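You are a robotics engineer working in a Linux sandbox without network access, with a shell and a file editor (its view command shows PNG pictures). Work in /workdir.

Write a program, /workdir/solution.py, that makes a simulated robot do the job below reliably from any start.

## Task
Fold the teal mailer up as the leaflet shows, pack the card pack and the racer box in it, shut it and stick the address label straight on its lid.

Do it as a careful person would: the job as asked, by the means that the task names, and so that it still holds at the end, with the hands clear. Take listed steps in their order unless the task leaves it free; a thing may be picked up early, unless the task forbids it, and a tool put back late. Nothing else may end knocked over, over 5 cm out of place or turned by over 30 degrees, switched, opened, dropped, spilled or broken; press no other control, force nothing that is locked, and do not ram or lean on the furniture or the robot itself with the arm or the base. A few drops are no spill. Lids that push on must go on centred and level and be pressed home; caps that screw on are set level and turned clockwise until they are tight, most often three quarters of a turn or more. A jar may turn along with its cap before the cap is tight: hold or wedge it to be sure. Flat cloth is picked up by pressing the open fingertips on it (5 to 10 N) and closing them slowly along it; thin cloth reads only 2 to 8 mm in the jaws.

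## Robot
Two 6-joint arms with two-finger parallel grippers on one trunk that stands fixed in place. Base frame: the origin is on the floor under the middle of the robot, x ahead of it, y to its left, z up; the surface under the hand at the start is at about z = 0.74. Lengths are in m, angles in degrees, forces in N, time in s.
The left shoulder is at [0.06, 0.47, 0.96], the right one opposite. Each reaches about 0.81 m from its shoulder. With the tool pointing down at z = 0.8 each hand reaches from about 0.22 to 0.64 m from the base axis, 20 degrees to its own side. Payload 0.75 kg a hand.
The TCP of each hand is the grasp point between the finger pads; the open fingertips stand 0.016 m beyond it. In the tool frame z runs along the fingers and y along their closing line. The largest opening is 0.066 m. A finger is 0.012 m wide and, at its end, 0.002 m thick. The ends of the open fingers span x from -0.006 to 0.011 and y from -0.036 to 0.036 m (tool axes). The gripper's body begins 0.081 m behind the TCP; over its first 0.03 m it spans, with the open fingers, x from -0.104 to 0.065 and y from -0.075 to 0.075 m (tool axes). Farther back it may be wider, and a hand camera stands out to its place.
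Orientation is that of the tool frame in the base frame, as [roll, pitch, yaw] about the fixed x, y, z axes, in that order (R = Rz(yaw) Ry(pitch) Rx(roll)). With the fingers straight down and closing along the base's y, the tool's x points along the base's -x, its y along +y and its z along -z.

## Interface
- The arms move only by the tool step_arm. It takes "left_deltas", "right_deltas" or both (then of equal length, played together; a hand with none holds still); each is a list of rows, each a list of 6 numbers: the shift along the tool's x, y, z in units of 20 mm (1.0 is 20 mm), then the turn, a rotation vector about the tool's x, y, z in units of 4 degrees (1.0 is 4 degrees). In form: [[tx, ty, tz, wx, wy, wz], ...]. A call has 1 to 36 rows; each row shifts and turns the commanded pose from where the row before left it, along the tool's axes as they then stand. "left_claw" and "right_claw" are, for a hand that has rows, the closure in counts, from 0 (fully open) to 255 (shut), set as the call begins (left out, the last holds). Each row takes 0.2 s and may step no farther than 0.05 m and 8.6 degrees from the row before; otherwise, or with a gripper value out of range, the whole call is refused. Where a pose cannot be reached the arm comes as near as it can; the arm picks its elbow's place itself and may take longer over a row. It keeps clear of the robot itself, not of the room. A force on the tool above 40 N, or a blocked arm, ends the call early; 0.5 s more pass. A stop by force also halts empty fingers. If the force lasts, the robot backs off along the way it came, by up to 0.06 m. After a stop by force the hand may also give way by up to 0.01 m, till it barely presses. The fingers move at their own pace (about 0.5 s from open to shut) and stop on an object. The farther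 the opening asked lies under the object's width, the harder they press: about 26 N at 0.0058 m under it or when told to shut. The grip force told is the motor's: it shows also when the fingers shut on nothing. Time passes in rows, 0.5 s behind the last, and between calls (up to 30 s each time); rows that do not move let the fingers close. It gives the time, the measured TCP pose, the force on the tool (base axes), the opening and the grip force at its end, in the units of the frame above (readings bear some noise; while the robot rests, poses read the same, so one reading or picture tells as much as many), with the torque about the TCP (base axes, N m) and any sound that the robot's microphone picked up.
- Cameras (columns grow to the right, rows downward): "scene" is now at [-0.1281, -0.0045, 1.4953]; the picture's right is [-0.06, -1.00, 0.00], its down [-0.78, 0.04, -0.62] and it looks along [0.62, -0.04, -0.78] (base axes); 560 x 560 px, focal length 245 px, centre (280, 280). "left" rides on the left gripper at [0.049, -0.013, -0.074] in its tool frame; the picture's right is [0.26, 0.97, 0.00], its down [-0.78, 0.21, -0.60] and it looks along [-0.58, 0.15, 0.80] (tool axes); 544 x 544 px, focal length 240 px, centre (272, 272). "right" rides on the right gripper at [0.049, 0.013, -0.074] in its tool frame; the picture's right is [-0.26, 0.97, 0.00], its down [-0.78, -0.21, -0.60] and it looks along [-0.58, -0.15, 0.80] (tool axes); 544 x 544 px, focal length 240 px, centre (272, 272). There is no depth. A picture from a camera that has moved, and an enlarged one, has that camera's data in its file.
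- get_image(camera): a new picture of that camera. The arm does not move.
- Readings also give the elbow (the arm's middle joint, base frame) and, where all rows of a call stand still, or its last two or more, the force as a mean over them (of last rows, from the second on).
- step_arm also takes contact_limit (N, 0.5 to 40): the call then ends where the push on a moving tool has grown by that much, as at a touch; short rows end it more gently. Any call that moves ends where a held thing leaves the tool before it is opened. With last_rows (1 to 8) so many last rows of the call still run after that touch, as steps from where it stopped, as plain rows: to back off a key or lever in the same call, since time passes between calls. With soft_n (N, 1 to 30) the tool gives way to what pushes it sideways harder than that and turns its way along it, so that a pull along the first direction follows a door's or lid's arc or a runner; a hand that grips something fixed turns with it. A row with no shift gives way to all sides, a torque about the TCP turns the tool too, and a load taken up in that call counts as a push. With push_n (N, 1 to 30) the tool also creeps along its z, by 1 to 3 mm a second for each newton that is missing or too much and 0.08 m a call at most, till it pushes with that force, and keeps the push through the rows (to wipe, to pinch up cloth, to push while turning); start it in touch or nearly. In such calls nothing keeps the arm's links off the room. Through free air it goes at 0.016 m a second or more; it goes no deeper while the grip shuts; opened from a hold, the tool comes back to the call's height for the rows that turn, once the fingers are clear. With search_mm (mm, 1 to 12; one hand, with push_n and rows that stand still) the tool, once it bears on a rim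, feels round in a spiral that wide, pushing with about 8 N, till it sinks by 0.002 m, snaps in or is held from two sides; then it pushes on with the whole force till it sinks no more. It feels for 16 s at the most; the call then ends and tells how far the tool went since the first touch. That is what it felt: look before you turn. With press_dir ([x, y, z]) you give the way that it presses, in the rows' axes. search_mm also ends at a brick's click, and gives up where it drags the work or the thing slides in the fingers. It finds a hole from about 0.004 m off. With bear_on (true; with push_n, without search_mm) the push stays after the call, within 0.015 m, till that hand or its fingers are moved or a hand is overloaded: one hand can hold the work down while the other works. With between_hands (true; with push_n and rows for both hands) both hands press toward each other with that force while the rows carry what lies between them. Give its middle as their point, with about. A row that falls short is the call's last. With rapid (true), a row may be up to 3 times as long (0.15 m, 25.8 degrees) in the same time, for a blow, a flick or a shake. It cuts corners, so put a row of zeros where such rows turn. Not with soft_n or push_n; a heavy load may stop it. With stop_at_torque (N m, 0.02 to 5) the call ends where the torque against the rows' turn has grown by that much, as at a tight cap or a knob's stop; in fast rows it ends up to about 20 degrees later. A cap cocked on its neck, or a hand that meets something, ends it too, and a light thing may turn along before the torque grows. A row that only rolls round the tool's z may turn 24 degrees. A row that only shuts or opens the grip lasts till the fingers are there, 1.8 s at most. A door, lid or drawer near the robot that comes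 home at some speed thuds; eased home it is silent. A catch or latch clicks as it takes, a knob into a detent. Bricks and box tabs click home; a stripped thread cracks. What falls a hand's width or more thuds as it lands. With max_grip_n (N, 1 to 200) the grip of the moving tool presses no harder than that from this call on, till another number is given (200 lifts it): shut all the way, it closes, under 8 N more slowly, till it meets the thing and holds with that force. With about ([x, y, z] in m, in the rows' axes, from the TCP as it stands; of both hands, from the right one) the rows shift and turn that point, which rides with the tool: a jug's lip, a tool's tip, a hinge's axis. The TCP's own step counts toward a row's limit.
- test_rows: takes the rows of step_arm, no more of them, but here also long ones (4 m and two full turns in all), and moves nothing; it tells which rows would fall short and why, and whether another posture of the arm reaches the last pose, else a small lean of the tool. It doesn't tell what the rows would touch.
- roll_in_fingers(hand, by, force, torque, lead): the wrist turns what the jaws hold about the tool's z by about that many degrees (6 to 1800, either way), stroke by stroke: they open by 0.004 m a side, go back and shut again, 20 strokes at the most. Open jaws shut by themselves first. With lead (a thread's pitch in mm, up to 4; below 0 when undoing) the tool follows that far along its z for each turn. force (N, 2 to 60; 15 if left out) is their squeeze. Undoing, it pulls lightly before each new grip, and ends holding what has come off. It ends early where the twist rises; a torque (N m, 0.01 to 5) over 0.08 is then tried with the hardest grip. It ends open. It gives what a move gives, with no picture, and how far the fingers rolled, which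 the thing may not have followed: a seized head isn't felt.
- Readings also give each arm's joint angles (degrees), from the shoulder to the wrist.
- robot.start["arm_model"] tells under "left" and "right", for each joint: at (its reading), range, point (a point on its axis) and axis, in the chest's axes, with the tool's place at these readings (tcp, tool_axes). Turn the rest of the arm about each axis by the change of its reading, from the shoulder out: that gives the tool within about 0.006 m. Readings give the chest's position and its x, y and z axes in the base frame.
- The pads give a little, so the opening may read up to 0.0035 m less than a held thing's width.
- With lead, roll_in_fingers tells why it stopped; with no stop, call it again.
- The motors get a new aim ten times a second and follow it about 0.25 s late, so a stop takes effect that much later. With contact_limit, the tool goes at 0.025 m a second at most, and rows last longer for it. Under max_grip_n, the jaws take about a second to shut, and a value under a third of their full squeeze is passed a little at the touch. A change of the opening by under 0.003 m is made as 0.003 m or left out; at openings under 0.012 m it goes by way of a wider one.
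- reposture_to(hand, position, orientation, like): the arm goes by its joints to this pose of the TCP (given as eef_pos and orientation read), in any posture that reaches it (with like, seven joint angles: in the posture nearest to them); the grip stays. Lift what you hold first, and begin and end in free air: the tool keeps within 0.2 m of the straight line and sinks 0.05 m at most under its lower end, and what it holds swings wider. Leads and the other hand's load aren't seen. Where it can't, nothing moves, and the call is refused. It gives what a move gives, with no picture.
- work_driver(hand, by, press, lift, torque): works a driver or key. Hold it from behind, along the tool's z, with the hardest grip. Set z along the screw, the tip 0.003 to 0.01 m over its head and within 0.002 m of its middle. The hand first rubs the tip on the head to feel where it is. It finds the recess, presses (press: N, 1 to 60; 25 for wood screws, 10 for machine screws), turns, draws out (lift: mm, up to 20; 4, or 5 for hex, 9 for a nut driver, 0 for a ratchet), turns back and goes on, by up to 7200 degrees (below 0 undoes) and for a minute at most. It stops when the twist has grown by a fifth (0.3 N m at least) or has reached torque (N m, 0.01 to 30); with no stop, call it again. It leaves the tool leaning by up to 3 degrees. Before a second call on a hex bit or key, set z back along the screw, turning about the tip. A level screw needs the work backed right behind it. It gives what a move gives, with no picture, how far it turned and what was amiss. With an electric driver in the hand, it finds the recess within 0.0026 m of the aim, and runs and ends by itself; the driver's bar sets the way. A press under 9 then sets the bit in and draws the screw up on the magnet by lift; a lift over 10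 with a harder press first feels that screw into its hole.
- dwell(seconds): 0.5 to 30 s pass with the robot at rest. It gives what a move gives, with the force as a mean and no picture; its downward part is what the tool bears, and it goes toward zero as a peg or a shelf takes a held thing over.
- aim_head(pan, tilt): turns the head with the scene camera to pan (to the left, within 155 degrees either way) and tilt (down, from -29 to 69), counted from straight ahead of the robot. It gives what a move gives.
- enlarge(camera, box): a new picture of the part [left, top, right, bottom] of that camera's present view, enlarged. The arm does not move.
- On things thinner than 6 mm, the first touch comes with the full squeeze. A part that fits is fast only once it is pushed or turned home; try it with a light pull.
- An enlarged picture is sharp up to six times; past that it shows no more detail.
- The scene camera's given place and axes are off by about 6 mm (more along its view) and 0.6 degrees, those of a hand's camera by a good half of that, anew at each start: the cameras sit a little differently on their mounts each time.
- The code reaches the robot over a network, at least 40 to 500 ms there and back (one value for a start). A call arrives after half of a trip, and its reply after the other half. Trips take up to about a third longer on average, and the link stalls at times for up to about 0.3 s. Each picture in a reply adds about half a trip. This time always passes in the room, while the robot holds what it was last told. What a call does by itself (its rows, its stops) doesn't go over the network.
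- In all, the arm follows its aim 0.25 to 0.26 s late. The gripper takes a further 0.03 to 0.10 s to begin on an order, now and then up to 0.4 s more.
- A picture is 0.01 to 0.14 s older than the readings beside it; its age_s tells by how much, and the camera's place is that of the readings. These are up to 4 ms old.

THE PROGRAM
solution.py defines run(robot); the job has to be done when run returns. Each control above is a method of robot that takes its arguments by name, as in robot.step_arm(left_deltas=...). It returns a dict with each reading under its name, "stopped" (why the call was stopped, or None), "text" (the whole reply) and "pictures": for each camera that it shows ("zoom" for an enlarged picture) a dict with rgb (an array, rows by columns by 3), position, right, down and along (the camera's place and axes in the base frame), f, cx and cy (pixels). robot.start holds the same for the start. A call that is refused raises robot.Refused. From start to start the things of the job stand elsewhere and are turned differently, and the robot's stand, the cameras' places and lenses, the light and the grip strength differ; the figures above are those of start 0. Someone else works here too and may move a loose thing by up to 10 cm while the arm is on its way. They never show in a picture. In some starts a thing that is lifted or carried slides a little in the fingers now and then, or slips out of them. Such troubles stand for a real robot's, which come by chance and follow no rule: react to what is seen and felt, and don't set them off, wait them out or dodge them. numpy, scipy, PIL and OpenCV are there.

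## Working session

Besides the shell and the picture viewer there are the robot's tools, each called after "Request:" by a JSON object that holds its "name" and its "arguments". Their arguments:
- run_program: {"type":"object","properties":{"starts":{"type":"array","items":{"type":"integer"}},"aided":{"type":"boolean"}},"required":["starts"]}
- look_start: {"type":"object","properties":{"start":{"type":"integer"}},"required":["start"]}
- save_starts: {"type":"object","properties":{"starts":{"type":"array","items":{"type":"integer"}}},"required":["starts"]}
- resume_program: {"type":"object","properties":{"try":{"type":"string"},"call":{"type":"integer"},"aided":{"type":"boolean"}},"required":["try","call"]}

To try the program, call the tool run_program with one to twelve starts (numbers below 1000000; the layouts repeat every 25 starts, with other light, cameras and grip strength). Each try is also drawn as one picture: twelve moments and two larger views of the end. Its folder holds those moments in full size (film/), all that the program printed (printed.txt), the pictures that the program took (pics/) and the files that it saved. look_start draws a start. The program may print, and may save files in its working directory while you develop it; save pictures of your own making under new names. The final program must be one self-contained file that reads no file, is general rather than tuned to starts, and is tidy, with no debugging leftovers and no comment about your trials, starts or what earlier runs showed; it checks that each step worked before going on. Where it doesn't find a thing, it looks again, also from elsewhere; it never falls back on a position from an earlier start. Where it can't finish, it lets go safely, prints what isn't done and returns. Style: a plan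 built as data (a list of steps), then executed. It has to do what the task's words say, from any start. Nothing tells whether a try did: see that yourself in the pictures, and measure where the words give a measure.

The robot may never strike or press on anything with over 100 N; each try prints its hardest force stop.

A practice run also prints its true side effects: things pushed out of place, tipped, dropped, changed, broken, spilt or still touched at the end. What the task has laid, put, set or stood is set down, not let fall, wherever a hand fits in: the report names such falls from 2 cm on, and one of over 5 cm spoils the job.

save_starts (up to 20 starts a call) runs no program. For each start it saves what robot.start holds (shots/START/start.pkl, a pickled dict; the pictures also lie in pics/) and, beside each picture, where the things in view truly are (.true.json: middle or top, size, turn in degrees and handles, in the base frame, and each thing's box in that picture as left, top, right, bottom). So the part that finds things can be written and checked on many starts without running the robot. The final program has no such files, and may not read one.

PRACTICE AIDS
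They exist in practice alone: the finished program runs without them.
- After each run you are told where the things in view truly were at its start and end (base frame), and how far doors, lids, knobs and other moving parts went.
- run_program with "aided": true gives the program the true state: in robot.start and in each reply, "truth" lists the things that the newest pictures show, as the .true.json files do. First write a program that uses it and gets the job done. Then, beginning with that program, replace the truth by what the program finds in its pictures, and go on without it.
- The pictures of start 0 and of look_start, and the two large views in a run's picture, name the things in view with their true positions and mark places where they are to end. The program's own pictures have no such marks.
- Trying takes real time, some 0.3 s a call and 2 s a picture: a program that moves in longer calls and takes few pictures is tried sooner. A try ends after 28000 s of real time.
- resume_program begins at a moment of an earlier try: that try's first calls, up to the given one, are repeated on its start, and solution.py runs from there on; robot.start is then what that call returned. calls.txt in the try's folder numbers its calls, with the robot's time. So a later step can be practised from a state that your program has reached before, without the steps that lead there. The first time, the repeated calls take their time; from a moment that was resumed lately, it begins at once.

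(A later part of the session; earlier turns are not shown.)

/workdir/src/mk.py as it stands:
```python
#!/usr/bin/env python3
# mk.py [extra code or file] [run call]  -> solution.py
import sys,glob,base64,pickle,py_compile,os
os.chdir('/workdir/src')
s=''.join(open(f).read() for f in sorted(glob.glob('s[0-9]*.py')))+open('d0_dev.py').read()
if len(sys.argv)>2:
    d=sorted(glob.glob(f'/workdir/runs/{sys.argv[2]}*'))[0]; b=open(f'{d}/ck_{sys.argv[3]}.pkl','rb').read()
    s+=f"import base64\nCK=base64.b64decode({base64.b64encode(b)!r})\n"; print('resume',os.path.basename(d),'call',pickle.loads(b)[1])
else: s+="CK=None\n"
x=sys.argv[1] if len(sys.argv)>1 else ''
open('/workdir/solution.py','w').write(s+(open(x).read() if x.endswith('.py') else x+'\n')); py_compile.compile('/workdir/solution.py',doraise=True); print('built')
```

```bash
cd /workdir; ls; wc -l src/*.py; cat mk.py; cat src/s1_core.py
```

```text
__pycache__
dev
pics
runs
shots
solution.py
src
start0
tmp1.py
tmp2.py
v
    92 src/d0_dev.py
    58 src/dp.py
     7 src/dry.py
     4 src/ed.py
     5 src/l1.py
    21 src/l2.py
     8 src/l3.py
    20 src/l4.py
     7 src/l5.py
   143 src/lib.py
    11 src/mk.py
    11 src/mont.py
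    21 src/o1.py
     6 src/o10.py
    24 src/o11.py
    13 src/o12.py
    24 src/o13.py
    13 src/o14.py
    15 src/o15.py
    28 src/o16.py
    18 src/o17.py
    26 src/o18.py
    12 src/o2.py
    15 src/o3.py
    12 src/o4.py
     9 src/o5.py
     9 src/o6.py
    23 src/o7.py
    21 src/o8.py
    13 src/o9.py
     9 src/q.py
   458 src/s1_core.py
   201 src/s2_model.py
   127 src/s2b_track.py
   168 src/s2c_things.py
    95 src/s3_cal.py
   729 src/s4_job.py
   138 src/s4b_label.py
   162 src/s5_plan.py
     8 src/v0.py
     6 src/v1.py
    15 src/v2.py
     9 src/v3.py
    24 src/v4.py
    16 src/v5.py
    26 src/vl.py
    12 src/x1.py
     9 src/x10.py
     3 src/x11.py
    24 src/x12.py
    19 src/x13.py
    49 src/x14.py
    14 src/x15.py
    19 src/x2.py
     3 src/x3.py
    16 src/x4.py
    11 src/x5.py
     4 src/x6.py
    11 src/x7.py
    17 src/x8.py
    30 src/x9.py
    37 src/xb.py
     6 src/xr.py
  3164 total
"""Fold the teal mailer, pack it, shut it and label it.

Lengths are in mm and angles in degrees unless a name says otherwise. The mailer's own frame has its
origin under the middle of its floor, X towards the lid, Y to the left and Z up.
"""
import itertools
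from functools import partial

import cv2
import numpy as np
from scipy.ndimage import binary_fill_holes, map_coordinates
from scipy.optimize import least_squares, minimize
from scipy.spatial.transform import Rotation

TABLE = 740.0
HANDS = ('left', 'right')
SIDE = {'left': 1, 'right': -1}
OTHER = {'left': 'right', 'right': 'left'}
EX, EY, EZ = np.eye(3)
inv = np.linalg.inv
norm = np.linalg.norm


class Setback(Exception):
    """A step went wrong in a way that another attempt may mend."""


class Slip(Setback):
    """What was between the fingers has left them."""


class Moved(Setback):
    """A thing is no longer where it was seen."""


class Stuck(Exception):
    """A step has failed too often."""


# ---------------------------------------------------------------- geometry

def vec(*values):
    return np.array(values, float)


def sin(degrees):
    return np.sin(np.radians(degrees))


def cos(degrees):
    return np.cos(np.radians(degrees))


def wrap(degrees, period=360):
    return (degrees + period / 2) % period - period / 2


def unit(v):
    return np.asarray(v, float) / norm(v)


def spin(rotvec):
    """Rotation matrix of a rotation vector in radians."""
    return cv2.Rodrigues(np.asarray(rotvec, float))[0]


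def rotvec_of(rotation):
    return Rotation.from_matrix(rotation[:3, :3]).as_rotvec()


def turn(axis, degrees):
    return spin(unit(axis) * np.radians(degrees))


def pose(rotation=np.eye(3), place=(0, 0, 0)):
    result = np.eye(4)
    result[:3, :3], result[:3, 3] = rotation, place
    return result


def shift(x=0.0, y=0.0, z=0.0):
    return pose(place=(x, y, z))


def nudge(six):
    """Pose of a shift in mm followed by a rotation vector in degrees."""
    return pose(spin(np.radians(six[3:])), six[:3])


def about(point, axis, degrees):
    rotation = turn(axis, degrees)
    return pose(rotation, point - rotation @ point)


def on_table(x, y, yaw, z=0.0):
    return pose(turn(EZ, yaw), (x, y, TABLE + z))


def yaw_of(frame):
    return np.degrees(np.arctan2(frame[1, 0], frame[0, 0]))


def carry(frame, points):
    return np.asarray(points, float) @ frame[:3, :3].T + frame[:3, 3]


def gap(a, b):
    """Distance and angle between two poses."""
    return norm(a[:3, 3] - b[:3, 3]), np.degrees(norm(rotvec_of(a[:3, :3].T @ b[:3, :3])))


def between(a, b, share):
    rotation = a[:3, :3] @ spin(share * rotvec_of(a[:3, :3].T @ b[:3, :3]))
    return pose(rotation, a[:3, 3] + share * (b[:3, 3] - a[:3, 3]))


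def pieces(a, b, stride, twist):
    distance, angle = gap(a, b)
    return max(1, int(np.ceil(max(distance / stride, angle / twist) - 1e-6)))


def attitude(lean_x, lean_y, camera):
    """Tool axes of a hand that leans towards X and Y by these angles, its camera on the side of this bearing."""
    z = -unit([np.tan(np.radians(lean_x)), np.tan(np.radians(lean_y)), 1])
    y = unit(np.cross(z, [cos(camera), sin(camera), 0]))
    return np.column_stack([np.cross(y, z), y, z])


# ---------------------------------------------------------------- arms

TIP = shift(3.7, 0, 16)            # the point between the ends of the fingers, in the tool frame
OPEN = 66.0


class Arm:
    """One arm: its kinematics, the errors found in them, and the lag that friction gives its joints."""

    JOINTS = [0, 1, 3, 4, 5, 6]
    STIFFNESS = vec(110, 190, 170, 30, 60, 15) * 1000
    SAG = vec(0, 2.35, 1.3, 6, 3, 0)              # degrees for each metre that the hand's weight hangs out
    PLAY = vec(0.17, 0.01, -0.03, 0.15, 0.17, 0.19)
    EASY = np.radians([45, 15, 80, 0, 70, 0])

    def __init__(self, name, start):
        model = {key: np.array(value, float) for key, value in start['arm_model'][name].items()
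                 if key in ('at', 'range', 'point', 'axis', 'tcp', 'tool_axes')}
        chest = vec(*start['chest position'])
        self.name = name
        self.zero = np.radians(model['at'][self.JOINTS])
        self.limits = np.radians(model['range'][self.JOINTS])
        self.points = (model['point'][self.JOINTS] + chest) * 1000
        self.axes = np.array([unit(axis) for axis in model['axis'][self.JOINTS]])
        self.tool = pose(Rotation.from_matrix(model['tool_axes'].T).as_matrix(), (model['tcp'] + chest) * 1000)
        self.base, self.offsets = np.eye(4), np.zeros(6)
        self.extra_sag, self.extra_play = np.zeros(6), np.zeros(6)
        self.read(start)
        self.mount = self.told_mount = inv(self.told) @ Picture(start['pictures'][name]).camera
        self.asked = OPEN
        self.restart()

    def chain(self, q):
        """Tool pose and Jacobian at these joint angles."""
        frame, axes, points = np.eye(4), [], []
        for axis, point, angle in zip(self.axes, self.points, q - self.zero):
            axes.append(frame[:3, :3] @ axis)
            points.append(carry(frame, point))
            rotation = spin(axis * angle)
            frame = frame @ pose(rotation, point - rotation @ point)
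        frame = frame @ self.tool
        return frame, np.vstack([np.cross(axes, frame[:3, 3] - np.array(points)).T, np.transpose(axes)])

    def solve(self, target, q):
        """Joint angles near q that give this tool pose, and what they miss it by."""
        weights = vec(1, 1, 1, 200, 200, 200)
        for _ in range(60):
            frame, jacobian = self.chain(q)
            error = np.r_[target[:3, 3] - frame[:3, 3], rotvec_of(target @ inv(frame))] * weights
            if norm(error) < 0.01:
                break
            jacobian = jacobian * weights[:, None]
            step = jacobian.T @ np.linalg.solve(jacobian @ jacobian.T + 10 * np.eye(6), error)
            q = q + step / max(1, np.abs(step).max() / 0.3)
        return q, norm(error)

    def true_tool(self, q):
        return self.base @ self.chain(q + self.offsets)[0]

    @property
    def tip(self):
        return self.true_tool(self.q) @ TIP

    @property
    def flipped(self):
        return self.q[4] < 0

    def joints_for(self, tip, near=None, flipped=False):
        """Motor angles that bring the fingertips to this pose: near the given ones, or with the wrist bent this way."""
        q, miss = self.solve(inv(self.base) @ tip @ inv(TIP), self.EASY if near is None else near + self.offsets)
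        if near is None:
            q = wrap(q, 2 * np.pi)
            if (q[4] < 0) != flipped:
                q = self.solve(inv(self.base) @ tip @ inv(TIP),
                               wrap(q * vec(1, 1, 1, 1, -1, 1) + vec(0, 0, 0, np.pi, 0, np.pi), 2 * np.pi))[0]
        q = q - self.offsets
        if miss > 1 or np.minimum(q - self.limits[:, 0], self.limits[:, 1] - q).min() < np.radians(1):
            raise Setback(f'the {self.name} hand cannot reach {tip[:3, 3].round()}')
        return q

    def reaches(self, *path, flipped=False):
        q = None
        try:
            for tip in path:
                q = self.joints_for(tip, q, flipped)
        except Setback:
            return False
        return True

    def read(self, reply):
        reading = {key[len(self.name) + 1:]: value for key, value in reply.items() if key.startswith(self.name + '_')}
        rotation = Rotation.from_euler('xyz', reading['orientation'], degrees=True).as_matrix()
        self.told = pose(rotation, vec(*reading['eef_pos']) * 1000)
        self.q = self.solve(self.told, np.radians(reading['joint angles'])[self.JOINTS])[0]
        self.force = vec(*reading.get('mean force', reading['force']))
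        self.width = reading['width'] * 1000

    def restart(self, command=None):
        """Take the present place as the goal, as the robot does after a stop."""
        self.command = self.told if command is None else command
        self.aim = self.solve(self.command, self.q)[0]
        self.goal, self.synced = self.tip, command is not None

    def lag(self, q):
        """By how much the joints hang under their aims, and by how much more friction holds them back."""
        frame, jacobian = self.chain(q)
        lever = (jacobian[2] - 120 * np.cross(jacobian[3:].T, frame[:3, 2])[:, 2]) / 1000
        return (np.radians(self.SAG * lever) + self.extra_sag,
                np.radians(self.PLAY + 1.6 * np.abs(lever)) + self.extra_play)

    def aims_along(self, path, force):
        """Motor aims that lead the fingertips along the path in spite of friction, pushing with this force."""
        sag, play = self.lag(self.q)
        drag = np.clip((self.aim - self.q - sag) / play, -1, 1)
        q, aims, self.run = self.q, [], np.zeros(6)
        for tip in path:
            step = self.joints_for(tip, q) - q
            q = q + step
            self.run = np.where(step * self.run < 0, step, self.run + step)
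            drag = np.clip(drag + step / np.radians(0.04), -1, 1)
            sag, play = self.lag(q)
            push = force(tip) if callable(force) else force
            aims.append(q + sag + play * drag + self.chain(q)[1][:3].T @ push / self.STIFFNESS)
        return aims

    def learn_lag(self):
        """After a move through free air, note by how much each joint has stayed behind its aim."""
        sag, play = self.lag(self.q)
        way = np.sign(self.run) * (np.abs(self.run) > np.radians(0.08))
        surprise = np.clip(self.aim - self.q - sag - play * way, -0.01, 0.01) * np.abs(way)
        self.extra_sag += 0.4 * surprise
        self.extra_play = np.clip(self.extra_play + 0.06 * surprise * way, -0.001, 0.004)


class Rig:
    """Both arms and the cameras, moved by true fingertip poses."""

    def __init__(self, robot):
        self.robot = robot
        self.arm = {hand: Arm(hand, robot.start) for hand in HANDS}
        self.head, self.view, self.clicks = np.eye(4), None, 0

    def call(self, control, **arguments):
        try:
            reply = getattr(self.robot, control)(**arguments)
        except self.robot.Refused as refusal:
            raise Setback(f'{control} was refused: {refusal}')
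        if 'left_eef_pos' in reply:
            for arm in self.arm.values():
                arm.read(reply)
        self.clicks += str(reply.get('heard')).count('click')
        return reply

    @staticmethod
    def in_step(starts, goals, stride, twist):
        """Cut the hands' ways through their goals into equally many short pieces."""
        ways = {hand: [starts[hand]] for hand in goals}
        for i in range(max(map(len, goals.values()))):
            ends = {hand: (ways[hand][-1], goals[hand][min(i, len(goals[hand]) - 1)]) for hand in goals}
            count = max(pieces(*pair, stride, twist) for pair in ends.values())
            for hand, pair in ends.items():
                ways[hand] += [between(*pair, (k + 1) / count) for k in range(count)]
        return ways

    def move(self, goals, stride=25.0, width=None, force=None, free=False, rest=1, carrying=False, **options):
        """Lead the fingertips straight through their goals, a stride in each fifth of a second.

        goals, width and force are given by hand; free says that the move ends in free air. Unless something is
        being carried, the move goes on when card slips out of the fingers.
        """
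        goals = {hand: goal if isinstance(goal, list) else [goal] for hand, goal in goals.items()}
        ways = self.in_step({hand: self.arm[hand].goal for hand in goals}, goals, stride, 6.5)
        aims = {hand: self.arm[hand].aims_along(way[1:], (force or {}).get(hand, np.zeros(3)))
                for hand, way in ways.items()}
        joints = np.hstack([[self.arm[hand].aim, *aims[hand]] for hand in goals])
        joints = np.vstack([np.linspace(a, b, int(np.degrees(np.abs(b - a).max()) / 10) + 2)[1:]
                            for a, b in zip(joints, joints[1:])])
        commands = self.in_step({hand: self.arm[hand].command for hand in goals},
                                {hand: [self.arm[hand].chain(q)[0] for q in joints[:, 6 * i:6 * i + 6]]
                                 for i, hand in enumerate(goals)}, 49, 8.4)
        try:
            self.play({hand: way + way[-1:] * rest for hand, way in commands.items()}, width or {}, options)
        except Slip:
            if carrying:
                raise
            reached = np.argmin([sum(sum(gap(way[i], self.arm[hand].tip)) for hand, way in ways.items())
                                 for i in range(max(map(len, ways.values())) - 1)])
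            return self.move({hand: way[reached + 1:] for hand, way in ways.items()}, stride, width, force, free, rest,
                             **options)
        for hand in goals:
            arm = self.arm[hand]
            arm.command, arm.aim, arm.goal = commands[hand][-1], aims[hand][-1], ways[hand][-1]
            if free and arm.synced:
                arm.learn_lag()

    @staticmethod
    def rows(way):
        steps = [inv(a) @ b for a, b in zip(way, way[1:])]
        return [np.r_[step[:3, 3] / 20, np.degrees(rotvec_of(step)) / 4].tolist() for step in steps]

    def allows(self, hand, path):
        """Whether the robot, which keeps clear of its own body, would let the fingertips take this path."""
        arm = self.arm[hand]
        way = [arm.command] + [arm.chain(aim)[0] for aim in arm.aims_along(path, np.zeros(3))]
        return 'every row is in reach' in self.call('test_rows', **{f'{hand}_deltas': self.rows(way)})['text']

    def play(self, commands, width, options):
        rows = {hand: self.rows(way) for hand, way in commands.items()}
        claws = {f'{hand}_claw': int(round(255 * (1 - opening / OPEN))) for hand, opening in width.items()}
        for hand, opening in width.items():
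            self.arm[hand].asked = opening
        for first in range(0, max(map(len, rows.values())), 36):
            deltas = {f'{hand}_deltas': rows[hand][first:first + 36] for hand in rows}
            reply = self.call('step_arm', **deltas, **claws, **options)
            trouble = reply['stopped'] or next((key for key in reply if 'out of reach' in key), None)
            if trouble:
                note('trouble', {hand: (np.degrees(self.arm[hand].q).round(), gap(self.arm[hand].told, commands[hand][min(first + 36, len(commands[hand]) - 1)])) for hand in rows})  # dev
                for hand in rows:
                    self.arm[hand].restart()
                raise (Slip if 'held thing' in trouble else Setback)(f'a move was stopped: {trouble}')

    def grip(self, hand, width, rest=4, **options):
        self.play({hand: [self.arm[hand].command] * (rest + 1)}, {hand: width}, options)

    def settle(self, *hands, within=0.7):
        for _ in range(3):
            late = {hand: self.arm[hand].goal for hand in hands
                    if gap(self.arm[hand].tip, self.arm[hand].goal)[0] > within}
            if not late:
                break
            self.move(late, free=True)

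    def insist(self, hand, push, most, within=2.5):
        """Push harder and harder, up to this many newtons, till the fingertips have got to their goal."""
        arm = self.arm[hand]
        for _ in range(4):
            short = (arm.goal - arm.tip)[:3, 3]
            note('insist', short.round(1), push.round(1))  # dev
            if norm(short) < within:
                break
            jacobian = arm.chain(arm.q)[1][:3]
            push = push + 0.7 * np.linalg.solve(jacobian / arm.STIFFNESS @ jacobian.T, short)
            push = push * min(1, most / norm(push))
            self.move({hand: arm.goal}, force={hand: push}, rest=2)
        return push

    def travel(self, goals, width=None, **options):
        """Take the hands through free air to these poses, turning them the way that their joints allow."""
        ends = {hand: (self.arm[hand].q, self.arm[hand].joints_for(goal, flipped=self.arm[hand].flipped))
                for hand, goal in goals.items()}
        count = max(int(np.degrees(np.abs(b - a).max()) / 6) + 1 for a, b in ends.values())
        ways = {}
        for hand, (a, b) in ends.items():
            arm, ways[hand] = self.arm[hand], []
            for share in np.linspace(0, 1, count + 1)[1:]:
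                place = between(arm.goal, goals[hand], share)[:3, 3]
                ways[hand].append(pose((arm.true_tool(a + share * (b - a)) @ TIP)[:3, :3], place))
        self.move(ways, width=width, free=True, **{'stride': 35} | options)

    def anchor(self, hand, tip, flipped=False):
        """Go to a pose in free air by its absolute place, after which the robot's aim is known exactly."""
        arm = self.arm[hand]
        q = arm.joints_for(tip, flipped=flipped)
        tool = arm.chain(q)[0]
        self.call('reposture_to', hand=hand, position=(tool[:3, 3] / 1000).tolist(),
                  orientation=Rotation.from_matrix(tool[:3, :3]).as_euler('xyz', degrees=True).tolist(),
                  like=np.insert(np.degrees(q), 2, 0).tolist())
        arm.restart(tool)

    def enter(self, hand, path):
        """Go to the start of a path with the wrist bent the way that lets the hand follow it, if there is one."""
        for flipped in (False, True):
            if self.arm[hand].reaches(*path, flipped=flipped):
                self.anchor(hand, path[0], flipped)
                return True
        return False

    def picture(self, camera):
        picture = Picture(self.call('get_image', camera=camera)['pictures'][camera])
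        if camera in HANDS:
            arm = self.arm[camera]
            picture.q, picture.camera = arm.q, arm.true_tool(arm.q) @ arm.mount
        else:
            picture.camera, self.view = picture.camera @ self.head, picture
        return picture

    def close_up(self, point, span):
        """The head's view of this many millimetres round a point."""
        size = len(self.view.rgb)
        half = min(span * self.view.focal / carry(inv(self.view.camera), point)[2], size) / 2
        middle = np.clip(self.view.pixels(point), half, size - half)
        box = np.r_[middle - half, middle + half].astype(int).tolist()
        picture = Picture(self.call('enlarge', camera='scene', box=box)['pictures']['zoom'])
        picture.camera = self.view.camera
        return picture

    def correct_head(self, camera):
        self.head, self.view.camera = self.head @ inv(self.view.camera) @ camera, camera


class Picture:
    """A picture with the pose and lens of its camera."""

    def __init__(self, data):
        self.rgb = np.asarray(data['rgb'], np.float32)
        self.focal, self.centre = data['f'], vec(data['cx'], data['cy'])
        axes = np.column_stack([data['right'], data['down'], data['along']])
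        self.camera = pose(Rotation.from_matrix(axes).as_matrix(), vec(*data['position']) * 1000)
        smooth = cv2.GaussianBlur(self.rgb, (0, 0), 0.6)
        red, green, blue = smooth.transpose(2, 0, 1)
        self.hsv = cv2.cvtColor(smooth, cv2.COLOR_RGB2HSV).transpose(2, 0, 1)
        self.light = green
        self.teal = (np.minimum(green, 1.3 * blue) + np.minimum(blue, 1.3 * green)) / 2 - red
        self.tint = (np.minimum(green, blue) - red) / (np.maximum(green, blue) + 15)
        card = (self.tint > 0.25).astype(np.uint8)
        self.dim = 0.55 * np.percentile(green, 85)
        plain = (np.maximum(red, green) > self.dim) & (self.tint < 0.12)
        self.evidence = (card * 1.0 - plain * (1 - cv2.dilate(card, np.ones((7, 7)))))[::2, ::2]

    def pixels(self, points, camera=None):
        local = carry(inv(self.camera if camera is None else camera), points)
        return local[..., :2] / np.maximum(local[..., 2:], 1.0) * self.focal + self.centre

    def rays(self, pixels):
        flat = (np.asarray(pixels) - self.centre) / self.focal
        return np.concatenate([flat, np.ones_like(flat[..., :1])], -1) @ self.camera[:3, :3].T

    @staticmethod
    def sample(layer, pixels, outside=np.nan):
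        return map_coordinates(layer, [pixels[..., 1] - 0.5, pixels[..., 0] - 0.5], order=1, cval=outside)cat: mk.py: No such file or directory
```

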